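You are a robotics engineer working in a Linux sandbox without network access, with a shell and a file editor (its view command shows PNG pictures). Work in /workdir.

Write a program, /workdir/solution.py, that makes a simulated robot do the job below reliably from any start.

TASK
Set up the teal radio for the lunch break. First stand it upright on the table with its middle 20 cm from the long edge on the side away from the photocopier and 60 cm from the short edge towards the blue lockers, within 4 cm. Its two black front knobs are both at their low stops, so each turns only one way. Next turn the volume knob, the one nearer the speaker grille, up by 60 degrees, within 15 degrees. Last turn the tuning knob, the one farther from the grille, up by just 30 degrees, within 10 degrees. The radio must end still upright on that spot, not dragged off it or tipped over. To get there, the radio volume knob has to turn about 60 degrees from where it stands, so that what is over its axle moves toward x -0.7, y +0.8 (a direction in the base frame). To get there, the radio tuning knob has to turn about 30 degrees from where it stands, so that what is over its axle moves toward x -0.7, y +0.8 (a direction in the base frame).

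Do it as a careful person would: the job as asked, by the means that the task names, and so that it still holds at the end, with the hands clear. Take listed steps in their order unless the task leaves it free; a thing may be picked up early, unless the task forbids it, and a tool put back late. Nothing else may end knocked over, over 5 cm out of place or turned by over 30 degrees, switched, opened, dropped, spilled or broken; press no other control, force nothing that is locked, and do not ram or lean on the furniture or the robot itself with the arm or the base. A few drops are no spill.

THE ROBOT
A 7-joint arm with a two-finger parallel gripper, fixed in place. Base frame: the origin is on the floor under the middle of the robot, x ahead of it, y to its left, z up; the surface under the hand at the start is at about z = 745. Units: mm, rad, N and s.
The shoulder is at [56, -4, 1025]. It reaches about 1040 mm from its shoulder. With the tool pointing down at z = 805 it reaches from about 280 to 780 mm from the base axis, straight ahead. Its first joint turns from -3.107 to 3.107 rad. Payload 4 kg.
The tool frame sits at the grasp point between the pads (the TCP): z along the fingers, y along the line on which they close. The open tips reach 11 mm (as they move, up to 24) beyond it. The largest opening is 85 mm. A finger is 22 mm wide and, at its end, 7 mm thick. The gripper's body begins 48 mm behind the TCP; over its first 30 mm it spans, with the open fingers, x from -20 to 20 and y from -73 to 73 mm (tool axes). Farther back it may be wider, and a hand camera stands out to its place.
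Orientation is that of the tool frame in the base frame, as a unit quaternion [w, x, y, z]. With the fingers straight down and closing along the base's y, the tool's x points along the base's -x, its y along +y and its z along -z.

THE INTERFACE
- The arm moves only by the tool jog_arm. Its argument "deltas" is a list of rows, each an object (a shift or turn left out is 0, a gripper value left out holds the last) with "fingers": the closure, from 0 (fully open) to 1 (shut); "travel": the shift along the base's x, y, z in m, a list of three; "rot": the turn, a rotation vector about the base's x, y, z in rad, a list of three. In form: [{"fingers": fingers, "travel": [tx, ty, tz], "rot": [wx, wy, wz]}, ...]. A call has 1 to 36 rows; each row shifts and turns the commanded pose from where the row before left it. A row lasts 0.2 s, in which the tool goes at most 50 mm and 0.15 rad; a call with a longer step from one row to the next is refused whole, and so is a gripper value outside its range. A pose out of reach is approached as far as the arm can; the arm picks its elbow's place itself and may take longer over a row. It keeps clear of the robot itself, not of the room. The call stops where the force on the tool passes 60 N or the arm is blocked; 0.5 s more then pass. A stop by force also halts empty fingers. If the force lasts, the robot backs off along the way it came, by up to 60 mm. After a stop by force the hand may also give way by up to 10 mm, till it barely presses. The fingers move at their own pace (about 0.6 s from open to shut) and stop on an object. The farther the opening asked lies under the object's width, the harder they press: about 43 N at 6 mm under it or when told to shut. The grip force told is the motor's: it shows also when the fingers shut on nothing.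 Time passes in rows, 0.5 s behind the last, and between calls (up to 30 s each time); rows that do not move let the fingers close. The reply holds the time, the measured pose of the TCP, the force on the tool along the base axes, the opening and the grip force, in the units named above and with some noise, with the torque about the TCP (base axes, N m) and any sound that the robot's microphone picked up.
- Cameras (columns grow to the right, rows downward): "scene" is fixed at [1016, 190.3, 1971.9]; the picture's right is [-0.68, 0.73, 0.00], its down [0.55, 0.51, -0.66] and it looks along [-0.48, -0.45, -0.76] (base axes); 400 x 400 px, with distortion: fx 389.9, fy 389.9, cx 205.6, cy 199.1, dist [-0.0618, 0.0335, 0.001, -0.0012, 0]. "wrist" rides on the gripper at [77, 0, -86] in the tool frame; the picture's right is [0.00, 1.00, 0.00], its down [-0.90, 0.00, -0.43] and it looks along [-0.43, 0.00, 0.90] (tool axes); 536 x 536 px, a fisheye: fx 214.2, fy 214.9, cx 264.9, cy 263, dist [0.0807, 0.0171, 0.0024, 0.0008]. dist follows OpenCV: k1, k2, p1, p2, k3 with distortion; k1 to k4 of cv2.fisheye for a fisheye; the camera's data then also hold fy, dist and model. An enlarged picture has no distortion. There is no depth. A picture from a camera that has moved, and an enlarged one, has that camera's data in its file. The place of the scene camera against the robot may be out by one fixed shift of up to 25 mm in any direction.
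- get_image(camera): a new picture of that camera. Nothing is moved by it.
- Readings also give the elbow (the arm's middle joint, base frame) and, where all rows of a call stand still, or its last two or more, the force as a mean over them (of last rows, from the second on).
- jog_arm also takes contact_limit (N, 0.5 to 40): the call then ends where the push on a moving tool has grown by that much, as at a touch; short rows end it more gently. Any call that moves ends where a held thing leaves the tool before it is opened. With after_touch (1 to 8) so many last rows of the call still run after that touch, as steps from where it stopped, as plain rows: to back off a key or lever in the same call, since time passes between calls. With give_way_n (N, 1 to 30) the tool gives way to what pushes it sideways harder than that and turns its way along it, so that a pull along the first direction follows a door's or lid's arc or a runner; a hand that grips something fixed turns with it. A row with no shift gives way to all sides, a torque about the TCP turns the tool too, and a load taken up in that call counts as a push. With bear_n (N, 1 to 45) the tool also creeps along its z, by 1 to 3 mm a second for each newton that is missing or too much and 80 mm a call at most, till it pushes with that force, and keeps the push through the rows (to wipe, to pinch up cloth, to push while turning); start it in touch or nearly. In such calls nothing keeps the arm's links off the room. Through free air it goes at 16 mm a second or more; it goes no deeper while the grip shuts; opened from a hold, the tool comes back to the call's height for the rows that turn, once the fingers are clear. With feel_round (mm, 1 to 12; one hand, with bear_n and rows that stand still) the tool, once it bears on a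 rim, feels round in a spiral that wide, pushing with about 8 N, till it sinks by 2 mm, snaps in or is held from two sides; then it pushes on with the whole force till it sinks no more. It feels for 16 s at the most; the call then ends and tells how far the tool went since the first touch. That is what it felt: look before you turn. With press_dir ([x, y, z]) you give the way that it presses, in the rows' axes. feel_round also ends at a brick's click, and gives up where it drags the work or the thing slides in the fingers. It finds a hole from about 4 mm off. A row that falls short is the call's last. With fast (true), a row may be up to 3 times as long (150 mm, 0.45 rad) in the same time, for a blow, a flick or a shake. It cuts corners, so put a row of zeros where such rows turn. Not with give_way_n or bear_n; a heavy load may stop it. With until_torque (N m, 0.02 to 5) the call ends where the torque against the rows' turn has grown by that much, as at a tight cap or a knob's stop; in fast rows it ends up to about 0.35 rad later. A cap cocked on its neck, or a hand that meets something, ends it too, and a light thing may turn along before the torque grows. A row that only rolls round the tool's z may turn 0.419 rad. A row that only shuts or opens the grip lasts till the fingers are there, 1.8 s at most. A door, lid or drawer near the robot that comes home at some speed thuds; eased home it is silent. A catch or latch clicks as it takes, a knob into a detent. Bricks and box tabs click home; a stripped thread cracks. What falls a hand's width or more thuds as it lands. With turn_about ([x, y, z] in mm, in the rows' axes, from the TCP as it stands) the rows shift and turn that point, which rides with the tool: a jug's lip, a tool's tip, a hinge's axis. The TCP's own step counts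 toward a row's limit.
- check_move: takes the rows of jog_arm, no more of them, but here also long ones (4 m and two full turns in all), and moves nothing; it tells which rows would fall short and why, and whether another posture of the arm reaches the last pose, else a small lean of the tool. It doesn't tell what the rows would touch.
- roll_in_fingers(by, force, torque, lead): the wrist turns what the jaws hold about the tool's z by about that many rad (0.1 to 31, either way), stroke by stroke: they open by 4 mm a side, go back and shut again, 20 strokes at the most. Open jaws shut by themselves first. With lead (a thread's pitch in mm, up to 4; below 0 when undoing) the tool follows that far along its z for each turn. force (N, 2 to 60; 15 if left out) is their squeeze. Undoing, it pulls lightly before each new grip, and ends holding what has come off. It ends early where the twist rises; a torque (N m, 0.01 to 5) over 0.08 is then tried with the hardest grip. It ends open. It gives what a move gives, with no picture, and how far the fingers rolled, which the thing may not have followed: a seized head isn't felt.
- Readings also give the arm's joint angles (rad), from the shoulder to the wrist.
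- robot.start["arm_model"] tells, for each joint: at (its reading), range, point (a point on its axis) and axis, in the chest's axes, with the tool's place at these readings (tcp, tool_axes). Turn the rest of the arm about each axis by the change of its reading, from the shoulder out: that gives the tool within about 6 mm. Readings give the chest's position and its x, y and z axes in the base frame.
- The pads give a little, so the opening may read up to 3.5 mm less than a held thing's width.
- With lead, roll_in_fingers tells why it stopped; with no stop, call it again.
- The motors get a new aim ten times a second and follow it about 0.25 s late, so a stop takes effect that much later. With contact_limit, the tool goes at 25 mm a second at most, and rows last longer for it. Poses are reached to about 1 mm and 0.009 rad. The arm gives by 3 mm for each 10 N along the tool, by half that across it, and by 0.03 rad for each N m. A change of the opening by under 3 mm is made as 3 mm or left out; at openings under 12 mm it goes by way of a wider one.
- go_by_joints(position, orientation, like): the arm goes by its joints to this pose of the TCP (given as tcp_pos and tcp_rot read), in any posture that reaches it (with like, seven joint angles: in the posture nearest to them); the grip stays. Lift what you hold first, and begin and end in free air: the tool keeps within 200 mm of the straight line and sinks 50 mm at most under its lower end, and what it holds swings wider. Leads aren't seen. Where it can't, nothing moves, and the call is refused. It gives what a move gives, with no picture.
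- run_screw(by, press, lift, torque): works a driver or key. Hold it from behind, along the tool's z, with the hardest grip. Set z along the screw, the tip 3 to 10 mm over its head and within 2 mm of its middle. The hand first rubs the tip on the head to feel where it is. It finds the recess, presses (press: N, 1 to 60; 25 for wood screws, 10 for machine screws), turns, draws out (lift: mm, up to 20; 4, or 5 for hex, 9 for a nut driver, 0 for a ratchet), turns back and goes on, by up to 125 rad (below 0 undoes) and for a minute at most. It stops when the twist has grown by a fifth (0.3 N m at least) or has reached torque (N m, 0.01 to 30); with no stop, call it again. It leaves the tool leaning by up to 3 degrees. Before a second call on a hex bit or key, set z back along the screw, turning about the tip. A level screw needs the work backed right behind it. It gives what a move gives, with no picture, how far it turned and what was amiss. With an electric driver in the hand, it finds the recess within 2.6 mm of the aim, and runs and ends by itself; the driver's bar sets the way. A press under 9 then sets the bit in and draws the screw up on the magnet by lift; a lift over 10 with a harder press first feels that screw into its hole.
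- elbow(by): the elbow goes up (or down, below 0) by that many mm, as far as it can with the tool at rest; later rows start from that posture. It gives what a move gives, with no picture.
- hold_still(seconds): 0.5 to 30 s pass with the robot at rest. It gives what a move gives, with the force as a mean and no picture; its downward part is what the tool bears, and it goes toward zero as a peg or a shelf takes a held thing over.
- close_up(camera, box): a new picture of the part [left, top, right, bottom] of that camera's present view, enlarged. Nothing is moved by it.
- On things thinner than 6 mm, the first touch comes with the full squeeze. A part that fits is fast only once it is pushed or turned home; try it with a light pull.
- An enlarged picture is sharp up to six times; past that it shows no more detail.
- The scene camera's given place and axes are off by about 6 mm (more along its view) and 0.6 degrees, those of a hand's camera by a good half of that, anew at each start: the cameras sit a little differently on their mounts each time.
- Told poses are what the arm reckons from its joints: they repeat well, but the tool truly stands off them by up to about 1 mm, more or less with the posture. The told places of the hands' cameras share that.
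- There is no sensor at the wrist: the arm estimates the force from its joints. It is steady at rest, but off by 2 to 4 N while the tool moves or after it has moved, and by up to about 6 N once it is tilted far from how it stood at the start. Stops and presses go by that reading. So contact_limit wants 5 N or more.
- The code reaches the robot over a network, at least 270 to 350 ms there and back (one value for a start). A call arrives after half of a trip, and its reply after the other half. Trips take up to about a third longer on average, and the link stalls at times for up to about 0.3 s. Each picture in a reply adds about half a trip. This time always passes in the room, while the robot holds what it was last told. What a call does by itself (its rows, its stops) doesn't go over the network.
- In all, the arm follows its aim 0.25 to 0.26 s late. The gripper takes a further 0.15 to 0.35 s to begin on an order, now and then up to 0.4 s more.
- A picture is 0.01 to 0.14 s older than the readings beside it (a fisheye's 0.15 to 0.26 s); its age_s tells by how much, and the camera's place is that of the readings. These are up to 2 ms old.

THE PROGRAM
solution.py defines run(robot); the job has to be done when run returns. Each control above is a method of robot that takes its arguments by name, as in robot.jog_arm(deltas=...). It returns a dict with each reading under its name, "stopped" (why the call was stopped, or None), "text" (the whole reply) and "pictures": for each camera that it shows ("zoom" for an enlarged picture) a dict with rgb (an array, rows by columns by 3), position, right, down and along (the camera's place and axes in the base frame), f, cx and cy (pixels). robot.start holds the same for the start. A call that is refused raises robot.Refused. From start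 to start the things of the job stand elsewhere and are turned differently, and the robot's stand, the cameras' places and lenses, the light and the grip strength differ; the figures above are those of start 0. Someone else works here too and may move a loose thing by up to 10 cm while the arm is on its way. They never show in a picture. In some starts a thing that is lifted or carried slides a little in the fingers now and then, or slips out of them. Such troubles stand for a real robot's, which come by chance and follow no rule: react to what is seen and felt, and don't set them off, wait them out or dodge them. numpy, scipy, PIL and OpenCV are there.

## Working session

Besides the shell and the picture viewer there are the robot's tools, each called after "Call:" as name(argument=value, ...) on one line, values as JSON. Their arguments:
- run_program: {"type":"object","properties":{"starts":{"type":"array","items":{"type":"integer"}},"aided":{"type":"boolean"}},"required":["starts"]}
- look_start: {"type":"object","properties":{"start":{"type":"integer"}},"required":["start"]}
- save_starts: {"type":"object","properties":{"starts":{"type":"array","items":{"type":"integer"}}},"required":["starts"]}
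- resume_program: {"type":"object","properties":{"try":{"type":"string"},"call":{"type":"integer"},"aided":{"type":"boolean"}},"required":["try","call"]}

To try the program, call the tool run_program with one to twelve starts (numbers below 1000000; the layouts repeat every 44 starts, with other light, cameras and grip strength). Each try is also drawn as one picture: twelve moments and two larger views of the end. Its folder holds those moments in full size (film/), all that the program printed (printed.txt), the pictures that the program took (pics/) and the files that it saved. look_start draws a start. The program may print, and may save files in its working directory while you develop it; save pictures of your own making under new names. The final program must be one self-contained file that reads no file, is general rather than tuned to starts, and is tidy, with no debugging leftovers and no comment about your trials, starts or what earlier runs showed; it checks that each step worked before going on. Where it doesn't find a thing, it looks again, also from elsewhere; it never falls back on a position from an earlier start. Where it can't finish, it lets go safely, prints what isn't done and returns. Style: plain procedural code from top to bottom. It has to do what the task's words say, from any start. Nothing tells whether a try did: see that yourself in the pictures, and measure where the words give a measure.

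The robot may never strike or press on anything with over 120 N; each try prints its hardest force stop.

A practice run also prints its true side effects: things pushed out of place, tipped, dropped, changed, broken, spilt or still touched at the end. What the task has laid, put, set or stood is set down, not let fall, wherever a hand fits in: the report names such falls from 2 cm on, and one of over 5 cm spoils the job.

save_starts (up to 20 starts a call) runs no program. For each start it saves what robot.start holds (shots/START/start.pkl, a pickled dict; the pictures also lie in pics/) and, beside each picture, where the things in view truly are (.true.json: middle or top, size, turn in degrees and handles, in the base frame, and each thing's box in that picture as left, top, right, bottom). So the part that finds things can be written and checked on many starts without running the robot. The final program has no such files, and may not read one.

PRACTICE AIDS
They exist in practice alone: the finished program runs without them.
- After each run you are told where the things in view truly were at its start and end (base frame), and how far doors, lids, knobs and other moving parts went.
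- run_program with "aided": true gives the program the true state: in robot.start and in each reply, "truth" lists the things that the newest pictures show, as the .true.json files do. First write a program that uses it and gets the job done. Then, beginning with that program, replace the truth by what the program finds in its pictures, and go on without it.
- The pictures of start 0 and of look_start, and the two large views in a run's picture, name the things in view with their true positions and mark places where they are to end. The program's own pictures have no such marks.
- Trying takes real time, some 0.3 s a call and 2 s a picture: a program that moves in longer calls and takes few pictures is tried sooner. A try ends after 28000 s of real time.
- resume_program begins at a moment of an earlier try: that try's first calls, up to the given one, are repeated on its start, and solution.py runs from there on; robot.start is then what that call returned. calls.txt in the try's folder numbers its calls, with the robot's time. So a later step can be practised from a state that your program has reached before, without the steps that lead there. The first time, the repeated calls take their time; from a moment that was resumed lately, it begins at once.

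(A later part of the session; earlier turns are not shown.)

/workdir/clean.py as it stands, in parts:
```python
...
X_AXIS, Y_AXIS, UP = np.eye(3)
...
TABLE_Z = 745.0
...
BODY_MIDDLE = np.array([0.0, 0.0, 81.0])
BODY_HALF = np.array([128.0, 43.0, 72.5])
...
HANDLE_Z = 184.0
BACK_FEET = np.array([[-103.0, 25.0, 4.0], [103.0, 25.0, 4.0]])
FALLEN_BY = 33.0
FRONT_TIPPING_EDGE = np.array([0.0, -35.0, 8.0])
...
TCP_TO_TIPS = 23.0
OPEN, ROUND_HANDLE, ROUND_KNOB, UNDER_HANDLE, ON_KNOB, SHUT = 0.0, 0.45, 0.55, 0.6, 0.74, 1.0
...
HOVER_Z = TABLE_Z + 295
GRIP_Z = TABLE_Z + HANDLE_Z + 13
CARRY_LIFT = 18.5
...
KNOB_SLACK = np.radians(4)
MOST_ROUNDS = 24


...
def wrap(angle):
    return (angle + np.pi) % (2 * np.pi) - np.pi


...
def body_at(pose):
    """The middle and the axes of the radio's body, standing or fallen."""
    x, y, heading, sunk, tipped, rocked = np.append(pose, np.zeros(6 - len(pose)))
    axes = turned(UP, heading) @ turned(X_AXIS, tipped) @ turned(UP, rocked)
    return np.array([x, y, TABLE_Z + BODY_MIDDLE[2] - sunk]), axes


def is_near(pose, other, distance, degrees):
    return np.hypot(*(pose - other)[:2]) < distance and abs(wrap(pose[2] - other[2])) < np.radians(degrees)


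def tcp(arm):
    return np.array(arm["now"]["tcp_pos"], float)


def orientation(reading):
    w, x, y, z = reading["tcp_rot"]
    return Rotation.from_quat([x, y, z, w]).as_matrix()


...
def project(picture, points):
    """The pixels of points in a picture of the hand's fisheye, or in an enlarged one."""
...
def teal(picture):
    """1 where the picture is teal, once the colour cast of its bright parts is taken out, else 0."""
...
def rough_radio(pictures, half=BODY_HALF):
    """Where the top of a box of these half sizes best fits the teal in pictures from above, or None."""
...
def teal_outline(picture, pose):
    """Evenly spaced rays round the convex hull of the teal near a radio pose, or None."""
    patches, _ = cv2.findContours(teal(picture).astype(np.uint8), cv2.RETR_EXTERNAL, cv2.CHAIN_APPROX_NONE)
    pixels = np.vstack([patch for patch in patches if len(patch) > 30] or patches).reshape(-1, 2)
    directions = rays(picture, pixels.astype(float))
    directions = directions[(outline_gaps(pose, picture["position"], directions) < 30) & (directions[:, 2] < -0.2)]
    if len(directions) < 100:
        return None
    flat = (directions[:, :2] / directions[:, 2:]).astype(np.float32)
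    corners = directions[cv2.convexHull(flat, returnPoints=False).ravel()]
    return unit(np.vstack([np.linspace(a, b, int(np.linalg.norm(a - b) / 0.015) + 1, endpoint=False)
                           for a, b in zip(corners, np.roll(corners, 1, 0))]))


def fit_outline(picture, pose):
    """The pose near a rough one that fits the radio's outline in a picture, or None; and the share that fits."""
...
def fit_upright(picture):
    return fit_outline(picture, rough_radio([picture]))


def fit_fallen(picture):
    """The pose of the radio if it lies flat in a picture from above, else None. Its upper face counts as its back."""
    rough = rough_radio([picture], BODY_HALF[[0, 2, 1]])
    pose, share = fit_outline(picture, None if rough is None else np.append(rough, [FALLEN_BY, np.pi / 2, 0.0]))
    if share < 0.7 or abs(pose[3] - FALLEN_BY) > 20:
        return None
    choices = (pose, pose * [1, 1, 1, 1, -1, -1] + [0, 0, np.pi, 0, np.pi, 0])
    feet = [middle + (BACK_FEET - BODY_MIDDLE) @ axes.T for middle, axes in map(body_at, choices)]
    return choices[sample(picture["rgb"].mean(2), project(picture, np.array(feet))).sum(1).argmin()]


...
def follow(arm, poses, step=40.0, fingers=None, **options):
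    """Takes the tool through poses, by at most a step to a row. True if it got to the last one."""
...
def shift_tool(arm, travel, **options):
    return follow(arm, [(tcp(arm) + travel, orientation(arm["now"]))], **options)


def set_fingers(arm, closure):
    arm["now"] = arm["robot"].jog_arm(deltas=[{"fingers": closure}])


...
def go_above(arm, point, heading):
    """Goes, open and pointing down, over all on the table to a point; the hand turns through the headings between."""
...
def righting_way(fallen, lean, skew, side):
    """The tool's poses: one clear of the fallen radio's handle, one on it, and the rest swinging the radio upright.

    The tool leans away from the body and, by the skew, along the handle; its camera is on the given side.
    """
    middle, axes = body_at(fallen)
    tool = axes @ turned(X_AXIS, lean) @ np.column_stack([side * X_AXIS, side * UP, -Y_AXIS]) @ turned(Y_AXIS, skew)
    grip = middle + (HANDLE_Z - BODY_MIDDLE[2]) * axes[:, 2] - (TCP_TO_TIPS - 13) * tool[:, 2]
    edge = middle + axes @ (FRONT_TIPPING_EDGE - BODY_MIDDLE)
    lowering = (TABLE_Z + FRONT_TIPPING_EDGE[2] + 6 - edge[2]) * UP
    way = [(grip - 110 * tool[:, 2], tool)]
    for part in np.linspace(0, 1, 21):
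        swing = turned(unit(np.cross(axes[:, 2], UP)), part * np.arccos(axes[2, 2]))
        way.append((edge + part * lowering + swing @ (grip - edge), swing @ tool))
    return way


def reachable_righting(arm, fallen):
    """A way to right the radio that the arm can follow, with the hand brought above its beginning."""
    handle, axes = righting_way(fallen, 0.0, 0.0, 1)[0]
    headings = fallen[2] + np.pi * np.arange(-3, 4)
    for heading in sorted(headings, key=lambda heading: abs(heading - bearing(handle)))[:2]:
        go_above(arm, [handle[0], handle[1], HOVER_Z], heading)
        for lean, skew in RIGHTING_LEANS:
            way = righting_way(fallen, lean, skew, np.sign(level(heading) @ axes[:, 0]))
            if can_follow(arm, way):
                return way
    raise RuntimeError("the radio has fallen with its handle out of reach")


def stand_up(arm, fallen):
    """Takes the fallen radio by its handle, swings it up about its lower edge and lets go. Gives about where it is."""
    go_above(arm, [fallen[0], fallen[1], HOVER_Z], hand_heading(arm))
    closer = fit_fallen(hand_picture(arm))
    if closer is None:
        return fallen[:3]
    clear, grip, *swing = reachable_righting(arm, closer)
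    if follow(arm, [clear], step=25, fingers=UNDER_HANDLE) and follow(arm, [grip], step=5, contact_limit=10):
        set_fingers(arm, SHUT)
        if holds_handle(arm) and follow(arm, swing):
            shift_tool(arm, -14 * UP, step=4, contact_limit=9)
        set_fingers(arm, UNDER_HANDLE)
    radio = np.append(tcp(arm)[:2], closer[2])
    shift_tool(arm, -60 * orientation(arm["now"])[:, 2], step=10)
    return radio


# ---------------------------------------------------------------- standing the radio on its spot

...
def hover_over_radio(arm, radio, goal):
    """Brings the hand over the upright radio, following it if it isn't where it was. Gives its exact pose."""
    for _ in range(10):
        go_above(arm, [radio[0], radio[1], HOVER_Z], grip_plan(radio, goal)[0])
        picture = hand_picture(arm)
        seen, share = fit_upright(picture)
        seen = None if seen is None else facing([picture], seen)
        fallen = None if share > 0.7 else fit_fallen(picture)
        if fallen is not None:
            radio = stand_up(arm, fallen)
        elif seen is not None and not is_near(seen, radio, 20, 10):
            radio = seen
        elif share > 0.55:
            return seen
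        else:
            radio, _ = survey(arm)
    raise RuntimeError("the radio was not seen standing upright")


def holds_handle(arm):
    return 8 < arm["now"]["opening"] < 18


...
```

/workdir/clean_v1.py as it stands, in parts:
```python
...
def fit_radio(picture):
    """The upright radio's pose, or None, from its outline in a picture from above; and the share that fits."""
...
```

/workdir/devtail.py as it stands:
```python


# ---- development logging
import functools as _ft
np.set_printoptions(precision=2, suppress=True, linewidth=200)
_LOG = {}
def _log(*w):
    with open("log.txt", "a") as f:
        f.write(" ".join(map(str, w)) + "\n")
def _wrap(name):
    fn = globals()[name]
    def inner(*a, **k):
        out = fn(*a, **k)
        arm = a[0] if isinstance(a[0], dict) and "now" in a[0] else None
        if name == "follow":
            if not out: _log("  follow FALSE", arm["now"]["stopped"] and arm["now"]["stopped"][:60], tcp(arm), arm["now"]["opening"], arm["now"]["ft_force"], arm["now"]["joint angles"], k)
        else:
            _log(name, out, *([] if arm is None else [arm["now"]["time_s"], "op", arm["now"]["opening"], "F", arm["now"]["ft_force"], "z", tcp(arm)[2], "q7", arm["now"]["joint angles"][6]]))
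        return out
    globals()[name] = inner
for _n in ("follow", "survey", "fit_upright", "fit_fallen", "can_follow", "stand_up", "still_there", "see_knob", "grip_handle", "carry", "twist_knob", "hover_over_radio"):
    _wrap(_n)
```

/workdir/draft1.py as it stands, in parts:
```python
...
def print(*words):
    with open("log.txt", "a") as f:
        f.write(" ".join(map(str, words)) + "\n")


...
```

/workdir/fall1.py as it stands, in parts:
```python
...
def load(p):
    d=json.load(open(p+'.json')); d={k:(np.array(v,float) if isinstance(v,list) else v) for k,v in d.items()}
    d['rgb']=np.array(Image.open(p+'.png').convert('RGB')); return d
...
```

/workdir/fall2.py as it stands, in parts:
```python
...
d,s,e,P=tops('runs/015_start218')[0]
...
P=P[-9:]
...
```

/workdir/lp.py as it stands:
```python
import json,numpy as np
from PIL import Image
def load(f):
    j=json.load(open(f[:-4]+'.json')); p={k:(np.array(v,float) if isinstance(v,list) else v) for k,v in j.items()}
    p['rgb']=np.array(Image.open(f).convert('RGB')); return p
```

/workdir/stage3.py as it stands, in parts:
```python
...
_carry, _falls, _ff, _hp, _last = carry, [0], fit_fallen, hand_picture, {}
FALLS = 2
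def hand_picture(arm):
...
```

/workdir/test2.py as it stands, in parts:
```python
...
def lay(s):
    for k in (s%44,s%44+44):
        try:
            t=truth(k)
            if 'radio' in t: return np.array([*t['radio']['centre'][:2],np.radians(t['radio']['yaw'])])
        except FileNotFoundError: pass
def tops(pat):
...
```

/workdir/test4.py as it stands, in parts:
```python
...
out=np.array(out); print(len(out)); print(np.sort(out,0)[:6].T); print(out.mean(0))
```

View /workdir/runs/023_start207/film.png

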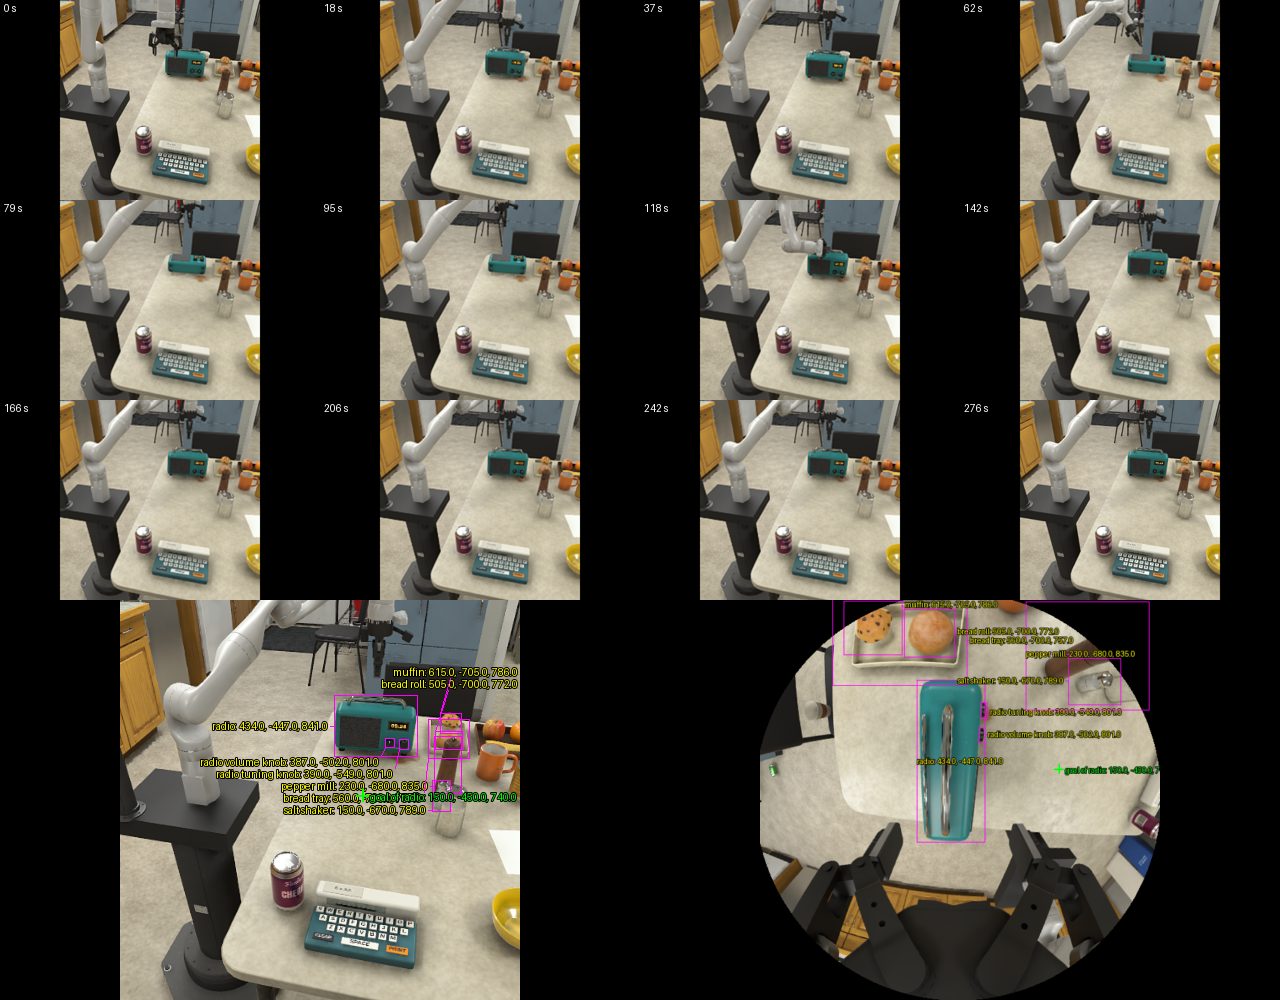

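```bash
cd /workdir && for s in 207 204; do echo == $s; sed -n '/STAGED/,$p' runs/023_start$s/log.txt | sed 's/np.float64//g;s/array//g' | grep -v -e see_knob -e 'can_follow False' | tail -n +16 | head -42 | cut -c1-230; done
```

```text
== 207
  follow FALSE stopped in row 23: the force on the tool changed by as much  [ 621.3 -425.6  802.6] 33.7 [-0.7, 0.5, -0.1] [-0.365, 1.286, -0.024, 0.639, 0.757, 1.388, -1.23] {'step': 5, 'contact_limit': 10}
stand_up [ 621.3  -425.6     1.63] 91.7 op 33.7 F [0.4, 1.3, -1.6] z 847.4 q7 -1.206
  TRUE [527.0, -440.0, 788.0] -87.0 90 [[615.0, -434.0, 788.0]]
fit_upright (([ 466.16, -510.97,    0.03]), (0.4140625))
fit_fallen [ 515.41 -439.36    1.63   32.09    1.52   -0.03]
  TRUE [527.0, -440.0, 788.0] -87.0 90 [[615.0, -434.0, 788.0]]
fit_fallen [ 513.11 -441.49    1.63   36.95    1.56   -0.  ]
can_follow True 101.6 op 84.7 F [0.7, 0.6, -2.3] z 1039.3 q7 -0.93
  follow FALSE stopped in row 4: the force on the tool changed by as much a [ 401.7 -440.4  937.5] 12.1 [3.5, 2.9, 2.6] [-0.737, 0.768, 0.672, 2.389, 0.728, -1.443, -1.731] {'step': 4, 'contact_limit': 9}
stand_up [ 399.3  -440.8     1.63] 123.9 op 33.7 F [2.5, -1.1, 1.1] z 957.7 q7 -1.665
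fit_upright (([ 433.93, -447.25,    1.64]), (0.8502994011976048))
  follow FALSE None [ 400.1 -440.4 1039.8] 84.7 [1.7, 0.4, -1.8] [-0.396, 1.103, 1.883, 1.052, 1.857, -2.051, -3.058] {'fingers': 0.0}
fit_upright (([ 433.61, -446.94,    1.64]), (0.8511904761904762))
hover_over_radio [ 433.61 -446.94   -1.51] 131.1 op 84.7 F [1.7, 0.4, -1.8] z 1039.8 q7 -3.058
  follow FALSE None [ 415.1 -442.7 1009.3] 84.7 [0.6, 1.9, -1.6] [-0.384, 1.183, 1.929, 1.079, 1.775, -2.049, -3.058] {'fingers': 0.0}
grip_handle False 133.0 op 84.7 F [0.6, 1.9, -1.6] z 1009.3 q7 -3.058
  follow FALSE None [ 413.6 -442.4 1016.8] 84.7 [0.5, -0.5, -2.6] [-0.389, 1.169, 1.929, 1.065, 1.782, -2.056, -3.063] {'step': 30}
  follow FALSE None [ 411.4 -441.5 1027.8] 84.7 [1.4, 1.1, -1.2] [-0.389, 1.14, 1.909, 1.052, 1.81, -2.053, -3.06] {'step': 30}
  follow FALSE None [ 412.2 -441.2 1028.1] 84.7 [-0.4, 0.9, -1.6] [-0.389, 1.14, 1.909, 1.049, 1.81, -2.053, -3.063] {'fingers': 0.0}
fit_upright (([ 433.93, -447.08,    1.64]), (0.9096045197740112))
hover_over_radio [ 433.93 -447.08   -1.5 ] 137.1 op 84.7 F [-0.4, 0.9, -1.6] z 1028.1 q7 -3.063
  follow FALSE None [ 420.8 -443.1 1006.2] 84.7 [1.2, 0.3, -1.3] [-0.387, 1.19, 1.927, 1.07, 1.756, -2.051, -3.063] {'fingers': 0.0}
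grip_handle False 140.0 op 84.7 F [1.2, 0.3, -1.3] z 1006.2 q7 -3.063
  follow FALSE None [ 420.2 -442.7 1014.5] 84.7 [-0.2, 0.0, -2.2] [-0.386, 1.176, 1.932, 1.065, 1.763, -2.053, -3.056] {'step': 30}
  follow FALSE None [ 418.2 -442.4 1022. ] 84.7 [0.2, 0.0, -2.7] [-0.386, 1.154, 1.915, 1.054, 1.787, -2.049, -3.06] {'step': 30}
  follow FALSE None [ 417.9 -442.3 1023.2] 84.7 [-0.2, 0.2, -3.3] [-0.387, 1.152, 1.915, 1.051, 1.787, -2.049, -3.061] {'fingers': 0.0}
fit_upright (([ 433.6 , -446.9 ,    1.64]), (1.0))
hover_over_radio [ 433.6  -446.9    -1.51] 144.0 op 84.7 F [-0.2, 0.2, -3.3] z 1023.2 q7 -3.061
  follow FALSE None [ 416.5 -440.9 1030.4] 84.7 [0.4, 0.0, -3.0] [-0.389, 1.138, 1.915, 1.04, 1.796, -2.058, -3.054] {'step': 30}
  follow FALSE None [ 420.4 -442.1 1014.1] 84.7 [1.5, -0.6, -2.3] [-0.384, 1.164, 1.901, 1.049, 1.792, -2.042, -3.06] {'fingers': 0.0}
grip_handle False 146.7 op 84.7 F [1.5, -0.6, -2.3] z 1014.1 q7 -3.06
  follow FALSE None [ 419.4 -441.8 1022.3] 84.7 [0.2, -0.9, -3.0] [-0.382, 1.15, 1.906, 1.044, 1.798, -2.044, -3.061] {'step': 30}
  follow FALSE None [ 417.5 -440.5 1029.5] 84.7 [1.0, 0.1, -2.9] [-0.386, 1.136, 1.906, 1.04, 1.803, -2.051, -3.051] {'step': 30}
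  follow FALSE None [ 417.6 -440.5 1029.5] 84.7 [0.8, 0.0, -2.9] [-0.386, 1.136, 1.906, 1.04, 1.803, -2.051, -3.051] {'fingers': 0.0}
fit_upright (([ 433.66, -446.95,    1.64]), (1.0))
hover_over_radio [ 433.66 -446.95   -1.51] 150.8 op 84.7 F [0.8, 0.0, -2.9] z 1029.5 q7 -3.051
  follow FALSE None [ 421.2 -442.  1015.8] 84.7 [0.6, 1.2, -1.3] [-0.389, 1.168, 1.915, 1.042, 1.778, -2.054, -3.063] {'fingers': 0.0}
grip_handle False 153.7 op 84.7 F [0.6, 1.2, -1.3] z 1015.8 q7 -3.063
  follow FALSE None [ 419.2 -441.2 1026.9] 84.7 [-0.8, -0.3, -1.8] [-0.387, 1.148, 1.918, 1.038, 1.785, -2.058, -3.054] {'step': 30}
  follow FALSE None [ 418.2 -440.5 1032.7] 84.7 [0.0, 0.0, -1.6] [-0.387, 1.126, 1.894, 1.026, 1.813, -2.049, -3.063] {'fingers': 0.0}
fit_upright (([ 433.96, -447.12,    1.64]), (1.0))
hover_over_radio [ 433.96 -447.12   -1.51] 157.7 op 84.7 F [0.0, 0.0, -1.6] z 1032.7 q7 -3.063
== 204
fit_fallen [ 449.99 -515.26    1.29   15.34    1.23    0.  ]
  TRUE [464.0, -516.0, 813.0] -106.0 72 [[545.0, -539.0, 840.0]]
fit_fallen None
stand_up [ 449.99 -515.26    1.29] 76.0 op 85.1 F [0.8, -0.7, -0.1] z 1039.9 q7 -0.899
  TRUE [464.0, -516.0, 813.0] -106.0 72 [[545.0, -539.0, 840.0]]
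fit_upright (([ 484.74, -528.96,    1.27]), (0.2655367231638418))
fit_fallen None
  TRUE [464.0, -516.0, 813.0] -106.0 72 [[545.0, -539.0, 840.0]]
fit_upright (([ 490.45, -518.77,    1.34]), (0.3058823529411765))
fit_fallen None
  TRUE [464.0, -516.0, 813.0] -106.0 72 [[545.0, -539.0, 840.0]]
fit_upright (([ 499.64, -493.9 ,    1.29]), (0.31016042780748665))
fit_fallen None
  TRUE [464.0, -516.0, 813.0] -106.0 72 [[545.0, -539.0, 840.0]]
fit_upright (([ 486.47, -545.24,    1.32]), (0.3125))
fit_fallen [ 450.54 -514.68    1.29   13.88    1.23   -0.  ]
  TRUE [464.0, -516.0, 813.0] -106.0 72 [[545.0, -539.0, 840.0]]
fit_fallen [ 450.34 -514.84    1.3    14.21    1.21   -0.02]
can_follow True 112.7 op 85.1 F [0.9, -0.4, -0.9] z 1038.5 q7 -1.038
  follow FALSE stopped in row 4: the force on the tool changed by as much a [ 357.3 -485.   936.8] 12.1 [4.3, -0.7, -6.0] [-1.604, 0.663, -0.368, 2.281, 0.628, -0.841, -1.354] {'step': 4, 'contact_limit': 9}
stand_up [ 355.6 -485.     1.3] 134.0 op 34.3 F [3.3, 0.9, -0.2] z 959.3 q7 -1.408
fit_upright (([ 377.08, -490.54,    1.3 ]), (1.0))
fit_upright (([ 374.69, -493.63,    1.3 ]), (1.0))
hover_over_radio [ 374.69 -493.63   -1.84] 152.9 op 84.7 F [0.9, -0.7, 0.6] z 1040.2 q7 -1.077
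fit_upright (([ 374.7 , -493.73,    1.3 ]), (1.0))
still_there True 154.8 op 84.7 F [0.6, -0.9, 0.4] z 982.5 q7 -1.086
fit_upright (([ 375.14, -494.4 ,    1.3 ]), (1.0))
still_there True 159.6 op 46.9 F [0.2, -1.4, 0.8] z 941.1 q7 -1.129
grip_handle True 161.9 op 11.7 F [1.3, -1.8, 0.9] z 941.6 q7 -1.129
carry [ 146.5  -405.6    -1.56] 169.9 op 11.7 F [0.6, -0.8, -11.0] z 960.3 q7 -0.56
  follow FALSE stopped in row 6: the force on the tool changed by as much a [ 146.3 -406.2  942.1] 11.7 [1.1, -0.8, -9.4] [-1.897, 0.473, -0.771, 1.754, 0.382, 1.066, -0.578] {'step': 4, 'contact_limit': 9}
fit_upright (([ 147.02, -407.07,    1.58]), (0.9152542372881356))
hover_over_radio [ 147.02 -407.07   -1.56] 177.9 op 85.1 F [0.5, -1.5, 0.0] z 1039.8 q7 -0.473
fit_upright (([ 150.91, -406.26,    1.59]), (0.837696335078534))
still_there True 182.4 op 85.1 F [0.1, -1.3, 0.3] z 1040.0 q7 1.262
twist_knob True 200.5 op 38.7 F [3.3, 0.1, -1.0] z 808.5 q7 1.307
twist_knob True 217.7 op 38.5 F [2.9, 0.8, 0.4] z 811.2 q7 1.677
fit_upright (([ 147.1 , -407.54,    1.58]), (0.9252873563218391))
hover_over_radio [ 147.1  -407.54   -1.56] 228.6 op 85.1 F [0.3, -1.0, 0.4] z 1039.7 q7 -0.469
```

```bash
cd /workdir && python - <<'E'
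s=open('clean.py').read()
def rep(a,b,n=1):
    global s
    assert s.count(a)==n,(a,s.count(a)); s=s.replace(a,b)
rep("    if share < 0.7 or abs(pose[3] - FALLEN_BY) > 20:\n","    if share < GOOD_FIT or np.sin(pose[4]) < 0.8:\n")
rep("MOST_ROUNDS = 24\n","GOOD_FIT = 0.6\nMOST_ROUNDS = 24\n")
rep("GRIP_Z = TABLE_Z","SWING_Z = TABLE_Z + 375\nGRIP_Z = TABLE_Z")
rep("    grip = middle + (HANDLE_Z - BODY_MIDDLE[2]) * axes[:, 2] - (TCP_TO_TIPS - 13) * tool[:, 2]\n",
    "    grip = middle + (HANDLE_Z + 3 - BODY_MIDDLE[2]) * axes[:, 2] - (TCP_TO_TIPS - 14) * tool[:, 2]\n")
rep("go_above(arm, [handle[0], handle[1], HOVER_Z], heading)","go_above(arm, [handle[0], handle[1], SWING_Z], heading)")
a=s.index('    go_above(arm, [fallen[0], fallen[1], HOVER_Z]'); b=s.index('# ---------------------------------------------------------------- standing the radio on its spot')
s=s[:a]+'''    clear, grip, *swing = reachable_righting(arm, fallen)
    before, radio = arm["now"], fallen[:3]
    if follow(arm, [clear], step=25, fingers=UNDER_HANDLE) and follow(arm, [grip], step=5, contact_limit=10):
        set_fingers(arm, SHUT)
        if holds_handle(arm) and follow(arm, swing):
            shift_tool(arm, -14 * UP, step=4, contact_limit=9)
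            radio = np.append(tcp(arm)[:2], fallen[2])
        set_fingers(arm, UNDER_HANDLE)
    shift_tool(arm, -50 * orientation(arm["now"])[:, 2], step=10)
    shift_tool(arm, (SWING_Z - tcp(arm)[2]) * UP, step=25)
    arm["now"] = arm["robot"].go_by_joints(position=before["tcp_pos"], orientation=before["tcp_rot"],
                                           like=before["joint angles"])
    return radio


'''+s[b:]
rep('''        fallen = None if share > 0.7 else fit_fallen(picture)
        if fallen is not None:
            radio = stand_up(arm, fallen)
''','''        fallen = None if share > GOOD_FIT else fit_fallen(picture)
        if fallen is not None:
            radio = stand_up(arm, fallen) if is_near(fallen[:3], radio, 20, 180) else fallen[:3]
''')
rep("elif share > 0.55:","elif share > GOOD_FIT:")
open('clean.py','w').write(s)
E
cat > fall4.py <<'E'
import glob,pickle,sys
from test2 import *
import clean_v1 as V1
from multiprocessing import Pool
def one(d):
    (d,s,e,P),=tops(d); r=lay(s); out=[]; first=True
    for p in P[4:]:
        z=p['position'][2]; kind=0 if z>1100 else 1 if z>1050 else 2
        if z<980 or z>1200: continue
        q,sh=fit_upright(p); q1,sh1=V1.fit_radio(p)
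        if q is None or '218' in d: continue
        f=fit_fallen(p) is not None
        err=lambda q:(np.hypot(*(q-r)[:2]),np.degrees(abs(wrap(2*(q[2]-r[2]))/2))) if first else (np.nan,np.nan)
        out.append([kind,np.hypot(*(p['position'][:2]-q[:2]))<130,sh,sh1,f,*err(q),*err(q1)])
        if kind==2: first=False
    a=rough_radio(P[1:4]); b=V1.rough_radio(P[1:4])
    return out,[np.hypot(*(a-r)[:2]),np.hypot(*(b-r)[:2])]
if __name__=='__main__':
    ds=sorted(glob.glob('runs/01[45]_*')+glob.glob('runs/010_*'))
    with Pool(8) as p: res=p.map(one,ds)
    A=np.array([x for o,_ in res for x in o],float); print(len(ds),len(A),'false fallen',A[:,4].sum(),'rough max',np.max([r for _,r in res],0))
    for k in range(3):
        a=A[(A[:,0]==k)&(A[:,1]>0)]; print(k,len(a),'share new',np.sort(a[:,2])[:4],a[:,2].mean().round(2),'old',np.sort(a[:,3])[:4],a[:,3].mean().round(2),'err mean',np.nanmean(a[:,5:],0),'max',np.nanmax(a[:,5:],0))
E
nproc; OMP_NUM_THREADS=1 timeout 550 python fall4.py; sed -i 's/FALLS = 2/FALLS = 3/' stage3.py; cat clean.py devtail.py stage3.py > solution.py
```

```text
2
35 218 false fallen 104.0 rough max [13.6 13.6]
0 136 share new [0.71 0.72 0.73 0.75] 0.94 old [0.7  0.81 0.85 0.85] 0.96 err mean [1.83 0.32 1.84 0.32] max [4.24 0.79 4.25 0.79]
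1 41 share new [0.7  0.7  0.71 0.92] 0.97 old [0.62 0.63 0.7  0.96] 0.97 err mean [1.61 0.35 1.58 0.37] max [4.82 0.96 3.86 0.96]
2 41 share new [0.62 0.64 0.7  0.82] 0.94 old [0.54 0.58 0.63 0.7 ] 0.95 err mean [1.86 0.48 1.76 0.53] max [4.4  1.47 3.98 1.58]
```

```bash
cd /workdir && cat > fall5.py <<'E'
import glob,pickle,sys
from test2 import *
from multiprocessing import Pool
def raw(p):
    rough = rough_radio([p], BODY_HALF[[0, 2, 1]])
    pose, share = fit_outline(p, None if rough is None else np.append(rough, [FALLEN_BY, np.pi / 2, 0.0]))
    return [np.nan]*4 if pose is None else [share,pose[3],np.degrees(pose[4]),np.degrees(pose[5])]
def one(d):
    (d,s,e,P),=tops(d); out=[]
    for p in P[4:]:
        z=p['position'][2]
        if 1100<z<1200 and '218' not in d: out.append(raw(p)+[fit_upright(p)[1]])
    return out
if __name__=='__main__':
    ds=sorted(glob.glob('runs/01[45]_*'))
    with Pool(2) as p: res=p.map(one,ds)
    A=np.array([x for o in res for x in o],float); A=A[~np.isnan(A[:,0])]
    print('upright pictures',len(A)); print(np.percentile(A,[0,5,25,50,75,95,100],axis=0))
    B=A[(abs(A[:,1]-25)<28)&(np.sin(np.radians(A[:,2]))>.8)]; print(len(B),B[np.argsort(-B[:,0])][:8])
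    C=[]
    for f in sorted(glob.glob('runs/023_*/view*.pkl')):
        p,t=pickle.load(open(f,'rb'))
        if t['tilt']>20 and p['position'][2]<1200: C.append(raw(p)+[fit_upright(p)[1],t['tilt']])
    print(np.array(C))
E
OMP_NUM_THREADS=1 timeout 550 python fall5.py
```

```text
upright pictures 96
[[   0.32 -326.63   -4.38 -277.42    0.71]
 [   0.33  -31.35   46.62  -37.51    0.77]
 [   0.36  -12.52   80.34   -2.09    0.88]
 [   0.58   -0.17   91.1     2.89    0.95]
 [   0.62   91.8   107.76   31.68    1.  ]
 [   0.9   137.01  178.46   37.01    1.  ]
 [   1.    144.77  318.06   95.41    1.  ]]
8 [[  0.63  -0.68  96.57   8.81   0.9 ]
 [  0.63   0.07  98.59  -3.37   1.  ]
 [  0.6   -1.45  79.34 -17.81   1.  ]
 [  0.59   0.61 101.28  11.55   1.  ]
 [  0.36  -2.88  75.59  25.29   1.  ]
 [  0.33  -2.98  75.88  24.82   1.  ]
 [  0.33   2.94  74.84  17.56   0.96]
 [  0.32   2.61  75.01  21.7    0.92]]
[[  1.    16.57  72.12  -0.06   0.39  72.  ]
 [  0.82  11.74  68.93  -2.09   0.42  72.  ]
 [  0.72 -11.41  81.18  19.32   0.32  72.  ]
 [  0.67  -8.02  81.76 -18.59   0.32  72.  ]
 [  0.74  15.34  70.4    0.04   0.35  72.  ]
 [  0.74 -16.22  81.8  -22.04   0.25  72.  ]
 [  0.71 -20.1   82.6   23.29   0.27  72.  ]
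 [  0.63  -7.94  82.3  -18.56   0.31  72.  ]
 [  0.64 -13.95  82.21  20.44   0.31  72.  ]
 [  0.72  13.88  70.28  -0.19   0.31  72.  ]
 [  0.83  14.21  69.13  -1.18   0.43  72.  ]
 [  1.    38.39  90.14   1.37   0.36  90.  ]
 [  1.    37.15  89.84  -0.21   0.44  90.  ]
 [  0.99  32.51  87.38  -1.41   0.42  90.  ]
 [  1.    36.82  89.27   0.05   0.44  90.  ]
 [  0.86  32.09  87.13  -1.68   0.41  90.  ]
 [  1.    36.95  89.36  -0.27   0.43  90.  ]
 [  0.99  23.27  87.67  -4.05   0.44  93.  ]
 [  1.    23.95  87.98  -4.14   0.47  93.  ]]
```

```bash
cd /workdir && cat > fall6.py <<'E'
import glob,pickle,sys
from test2 import *
from PIL import Image
ims=[]
for f in sorted(glob.glob('runs/023_start204/view*.pkl')):
    p,t=pickle.load(open(f,'rb'))
    if t['tilt']>20 and p['position'][2]<1200:
        rough = rough_radio([p], BODY_HALF[[0, 2, 1]]); st=np.append(rough, [FALLEN_BY, np.pi / 2, 0.0])
        a,sa=fit_outline(p,st); b,sb=fit_outline(p,np.append(a[:3],st[3:]))
        print(rough,a,round(sa,2),b,round(sb,2))
        o=p['rgb'].copy(); m=teal(p); o[m>0]=(o[m>0]*0.5+[127,0,127]).astype(np.uint8)
        for u in project(p,p['position']+teal_outline(p,st)*100): cv2.circle(o,tuple(int(v) for v in u),1,(255,255,0),-1)
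        ims.append(o[:400,68:468])
Image.fromarray(np.vstack([np.hstack(ims[:4]),np.hstack(ims[4:8])])).save('tmp_a.png')
E
python fall6.py
```

```text
[ 452.   -512.      1.26] [ 449.83 -514.11    1.3    16.57    1.26   -0.  ] 1.0 [ 449.83 -514.11    1.3    16.57    1.26   -0.  ] 1.0
[ 452.   -512.      1.26] [ 450.9  -514.75    1.31   11.74    1.2    -0.04] 0.82 [ 450.9  -514.75    1.31   11.74    1.2    -0.04] 0.82
[ 452.   -512.      1.26] [ 458.71 -518.09    1.17  -11.41    1.42    0.34] 0.72 [ 458.71 -518.09    1.17  -11.41    1.42    0.34] 0.72
[ 452.   -512.      1.26] [ 460.46 -510.05    1.44   -8.02    1.43   -0.32] 0.67 [ 460.46 -510.05    1.44   -8.02    1.43   -0.32] 0.67
[ 452.   -512.      1.26] [ 449.99 -515.26    1.29   15.34    1.23    0.  ] 0.74 [ 449.99 -515.26    1.29   15.34    1.23    0.  ] 0.74
[ 452.   -512.      1.26] [ 461.62 -510.11    1.46  -16.22    1.43   -0.38] 0.74 [ 461.65 -510.07    1.46  -16.21    1.43   -0.38] 0.74
[ 452.   -512.      1.26] [ 459.92 -520.77    1.14  -20.1     1.44    0.41] 0.71 [ 459.92 -520.77    1.14  -20.1     1.44    0.41] 0.71
[ 452.   -512.      1.26] [ 461.91 -510.3     1.45   -7.94    1.44   -0.32] 0.63 [ 461.91 -510.3     1.45   -7.94    1.44   -0.32] 0.63
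[ 452.   -512.      1.26] [ 462.77 -520.47    1.12  -13.95    1.43    0.36] 0.64 [ 462.66 -520.36    1.12  -12.43    1.43    0.34] 0.63
[ 452.   -512.      1.26] [ 450.54 -514.68    1.29   13.88    1.23   -0.  ] 0.72 [ 450.54 -514.68    1.29   13.88    1.23   -0.  ] 0.72
[ 452.   -512.      1.26] [ 450.34 -514.84    1.3    14.21    1.21   -0.02] 0.83 [ 450.33 -514.84    1.3    14.23    1.21   -0.02] 0.83
```

View /workdir/tmp_a.png

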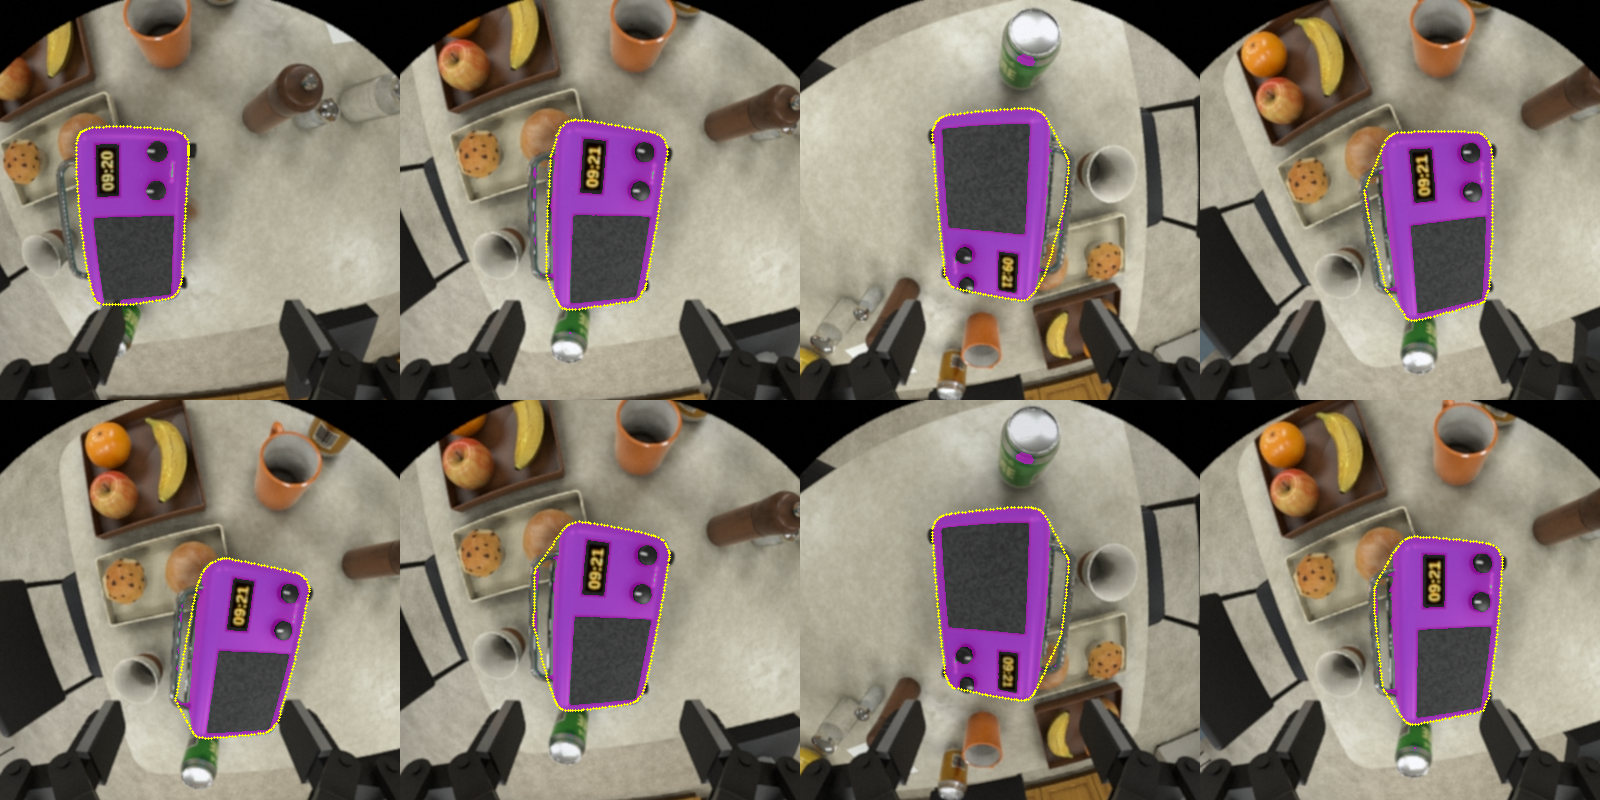

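```bash
cd /workdir && python - <<'E'
s=open('clean.py').read()
def rep(a,b,n=1):
    global s
    assert s.count(a)==n,(a,s.count(a)); s=s.replace(a,b)
rep('''    patches, _ = cv2.findContours(teal(picture).astype(np.uint8), cv2.RETR_EXTERNAL, cv2.CHAIN_APPROX_NONE)
''','''    solid = cv2.morphologyEx(teal(picture).astype(np.uint8), cv2.MORPH_OPEN, np.ones((KK, KK)))
    patches, _ = cv2.findContours(solid, cv2.RETR_EXTERNAL, cv2.CHAIN_APPROX_NONE)
''')
rep("    if share < GOOD_FIT or np.sin(pose[4]) < 0.8:\n","    if share < GOOD_FIT or abs(pose[3] - FALLEN_BY) > 20 or np.sin(pose[4]) < 0.8:\n")
rep("FALLEN_BY = 33.0","FALLEN_BY = 28.0")
open('clean.py','w').write(s)
E
cat > fall7.py <<'E'
import glob,pickle,sys
from test2 import *
from multiprocessing import Pool
KS=(1,3,5)
def one(d):
    (d,s,e,P),=tops(d); r=lay(s); out=[]; first=True
    if '218' in d: return []
    for p in P[4:]:
        z=p['position'][2]; kind=0 if z>1100 else 1 if z>1050 else 2
        if z<980 or z>1200: continue
        rough=rough_radio([p]); row=[kind,np.hypot(*(p['position'][:2]-rough[:2]))<130]
        for S.KK in KS:
            q,sh=fit_outline(p,rough)
            row+=[sh,*((np.hypot(*(q-r)[:2]),np.degrees(abs(wrap(2*(q[2]-r[2]))/2))) if first else (np.nan,np.nan))]
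        out.append(row)
        if kind==2: first=False
    return out
if __name__=='__main__':
    ds=sorted(glob.glob('runs/01[45]_*')+glob.glob('runs/010_*'))
    with Pool(2) as p: res=p.map(one,ds)
    A=np.array([x for o in res for x in o],float)
    for k in range(3):
        for j,K in enumerate(KS):
            a=A[(A[:,0]==k)&(A[:,1]>0)][:,2+3*j:5+3*j]; print(k,K,len(a),np.sort(a[:,0])[:5],a[:,0].mean().round(2),'err',np.nanmean(a[:,1:],0),np.nanmax(a[:,1:],0))
    for f in sorted(glob.glob('runs/023_*/view*.pkl')):
        p,t=pickle.load(open(f,'rb'))
        if t['tilt']>20 and p['position'][2]<1200:
            row=[]
            for S.KK in KS:
                q=fit_fallen(p)
                if q is None: row.append(None); continue
                m,ax=body_at(q); row.append((m+(HANDLE_Z-BODY_MIDDLE[2])*ax[:,2]-t['handles'][0]).round(0))
            print(row)
E
OMP_NUM_THREADS=1 timeout 570 python fall7.py
```

```text
0 1 136 [0.71 0.72 0.73 0.75 0.76] 0.94 err [1.83 0.32] [4.24 0.79]
0 3 136 [0.71 0.72 0.73 0.75 0.76] 0.94 err [1.84 0.33] [4.21 1.13]
0 5 136 [0.65 0.69 0.71 0.75 0.76] 0.85 err [1.85 0.33] [4.3  1.03]
1 1 41 [0.7  0.7  0.71 0.92 0.95] 0.97 err [1.61 0.35] [4.82 0.96]
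1 3 41 [0.68 0.71 0.76 0.88 0.91] 0.95 err [1.64 0.36] [4.77 1.07]
1 5 41 [0.67 0.71 0.79 0.83 0.83] 0.88 err [1.64 0.4 ] [4.18 1.13]
2 1 41 [0.62 0.64 0.7  0.82 0.89] 0.94 err [1.86 0.48] [4.4  1.47]
2 3 41 [0.64 0.66 0.71 0.82 0.86] 0.93 err [1.96 0.61] [4.37 1.57]
2 5 41 [0.64 0.71 0.74 0.86 0.86] 0.93 err [2.03 0.64] [4.43 1.61]
[array([-1., -2.,  1.]), array([-0., -2.,  1.]), array([-1., -2.,  0.])]
[array([-1., -1., 11.]), array([-3., -3., 10.]), array([-3., -3.,  8.])]
[None, array([1., 2., 6.]), array([1., 2., 4.])]
[None, array([-2., -2.,  9.]), array([-4., -3.,  7.])]
[array([-2., -3.,  5.]), array([-1., -4.,  8.]), array([-1., -3.,  3.])]
[None, array([-2., -2.,  9.]), array([-2., -2.,  7.])]
[None, array([1., 1., 5.]), array([1., 0., 4.])]
[None, array([-1., -2.,  7.]), array([-1., -3.,  7.])]
[None, array([ 3., -3., 11.]), array([1., 1., 5.])]
[array([-1., -3.,  7.]), array([-2., -2.,  6.]), array([-0., -1.,  7.])]
[array([-2., -1.,  9.]), array([-4., -5.,  8.]), array([-3., -3.,  5.])]
[array([ 3., -1., -1.]), array([ 3., -1., -1.]), array([ 3., -2.,  1.])]
[array([ 0., -1.,  1.]), array([ 0., -1.,  1.]), array([ 0., -1.,  1.])]
[array([ 3.,  0., 10.]), array([ 2., -1.,  6.]), array([1., 0., 3.])]
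[array([ 1., -2.,  2.]), array([ 1., -2.,  2.]), array([ 1., -2.,  2.])]
[array([ 3.,  1., 11.]), array([ 2., -2., 10.]), array([1., 1., 4.])]
[array([ 1., -2.,  2.]), array([ 1., -2.,  2.]), array([ 1., -2.,  2.])]
[array([ 2., -1.,  4.]), array([ 2., -1.,  3.]), array([ 2., -1.,  3.])]
[array([ 3., -1.,  3.]), array([ 3., -1.,  3.]), array([ 3., -1.,  1.])]
```

```bash
cd /workdir && sed -i 's/np.ones((KK, KK))/np.ones((3, 3))/; s/GOOD_FIT = 0.6/GOOD_FIT = 0.55/' clean.py && cat clean.py devtail.py stage3.py > solution.py && python -c "import solution" && cat > fsum.py <<'E'
import sys,glob,re
for d in sorted(glob.glob(sys.argv[1])):
    print('==',d); n=0; last=''
    for l in open(d+'/log.txt').read().split('\n'):
        l=re.sub(r'np.float64|array','',l)
        if l.startswith('can_follow False'): n+=1; continue
        if l.startswith('can_follow True'): print('   plan',n); n=0; continue
        if 'FALSE' in l and 'force on the tool changed' in l and "'contact_limit': 9" in l: continue
        if l.startswith('  TRUE'):
            if l!=last: print(l)
            last=l; continue
        if l.startswith(('STAGED','stand_up','fit_fallen None')) or 'FALSE' in l or 'False' in l or 'None' in l: print('  ',re.sub(r'(\.\d)\d{3,}',r'\1',l)[:200])
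    if n: print('   no plan',n)
E
```

```text
(no output)
```

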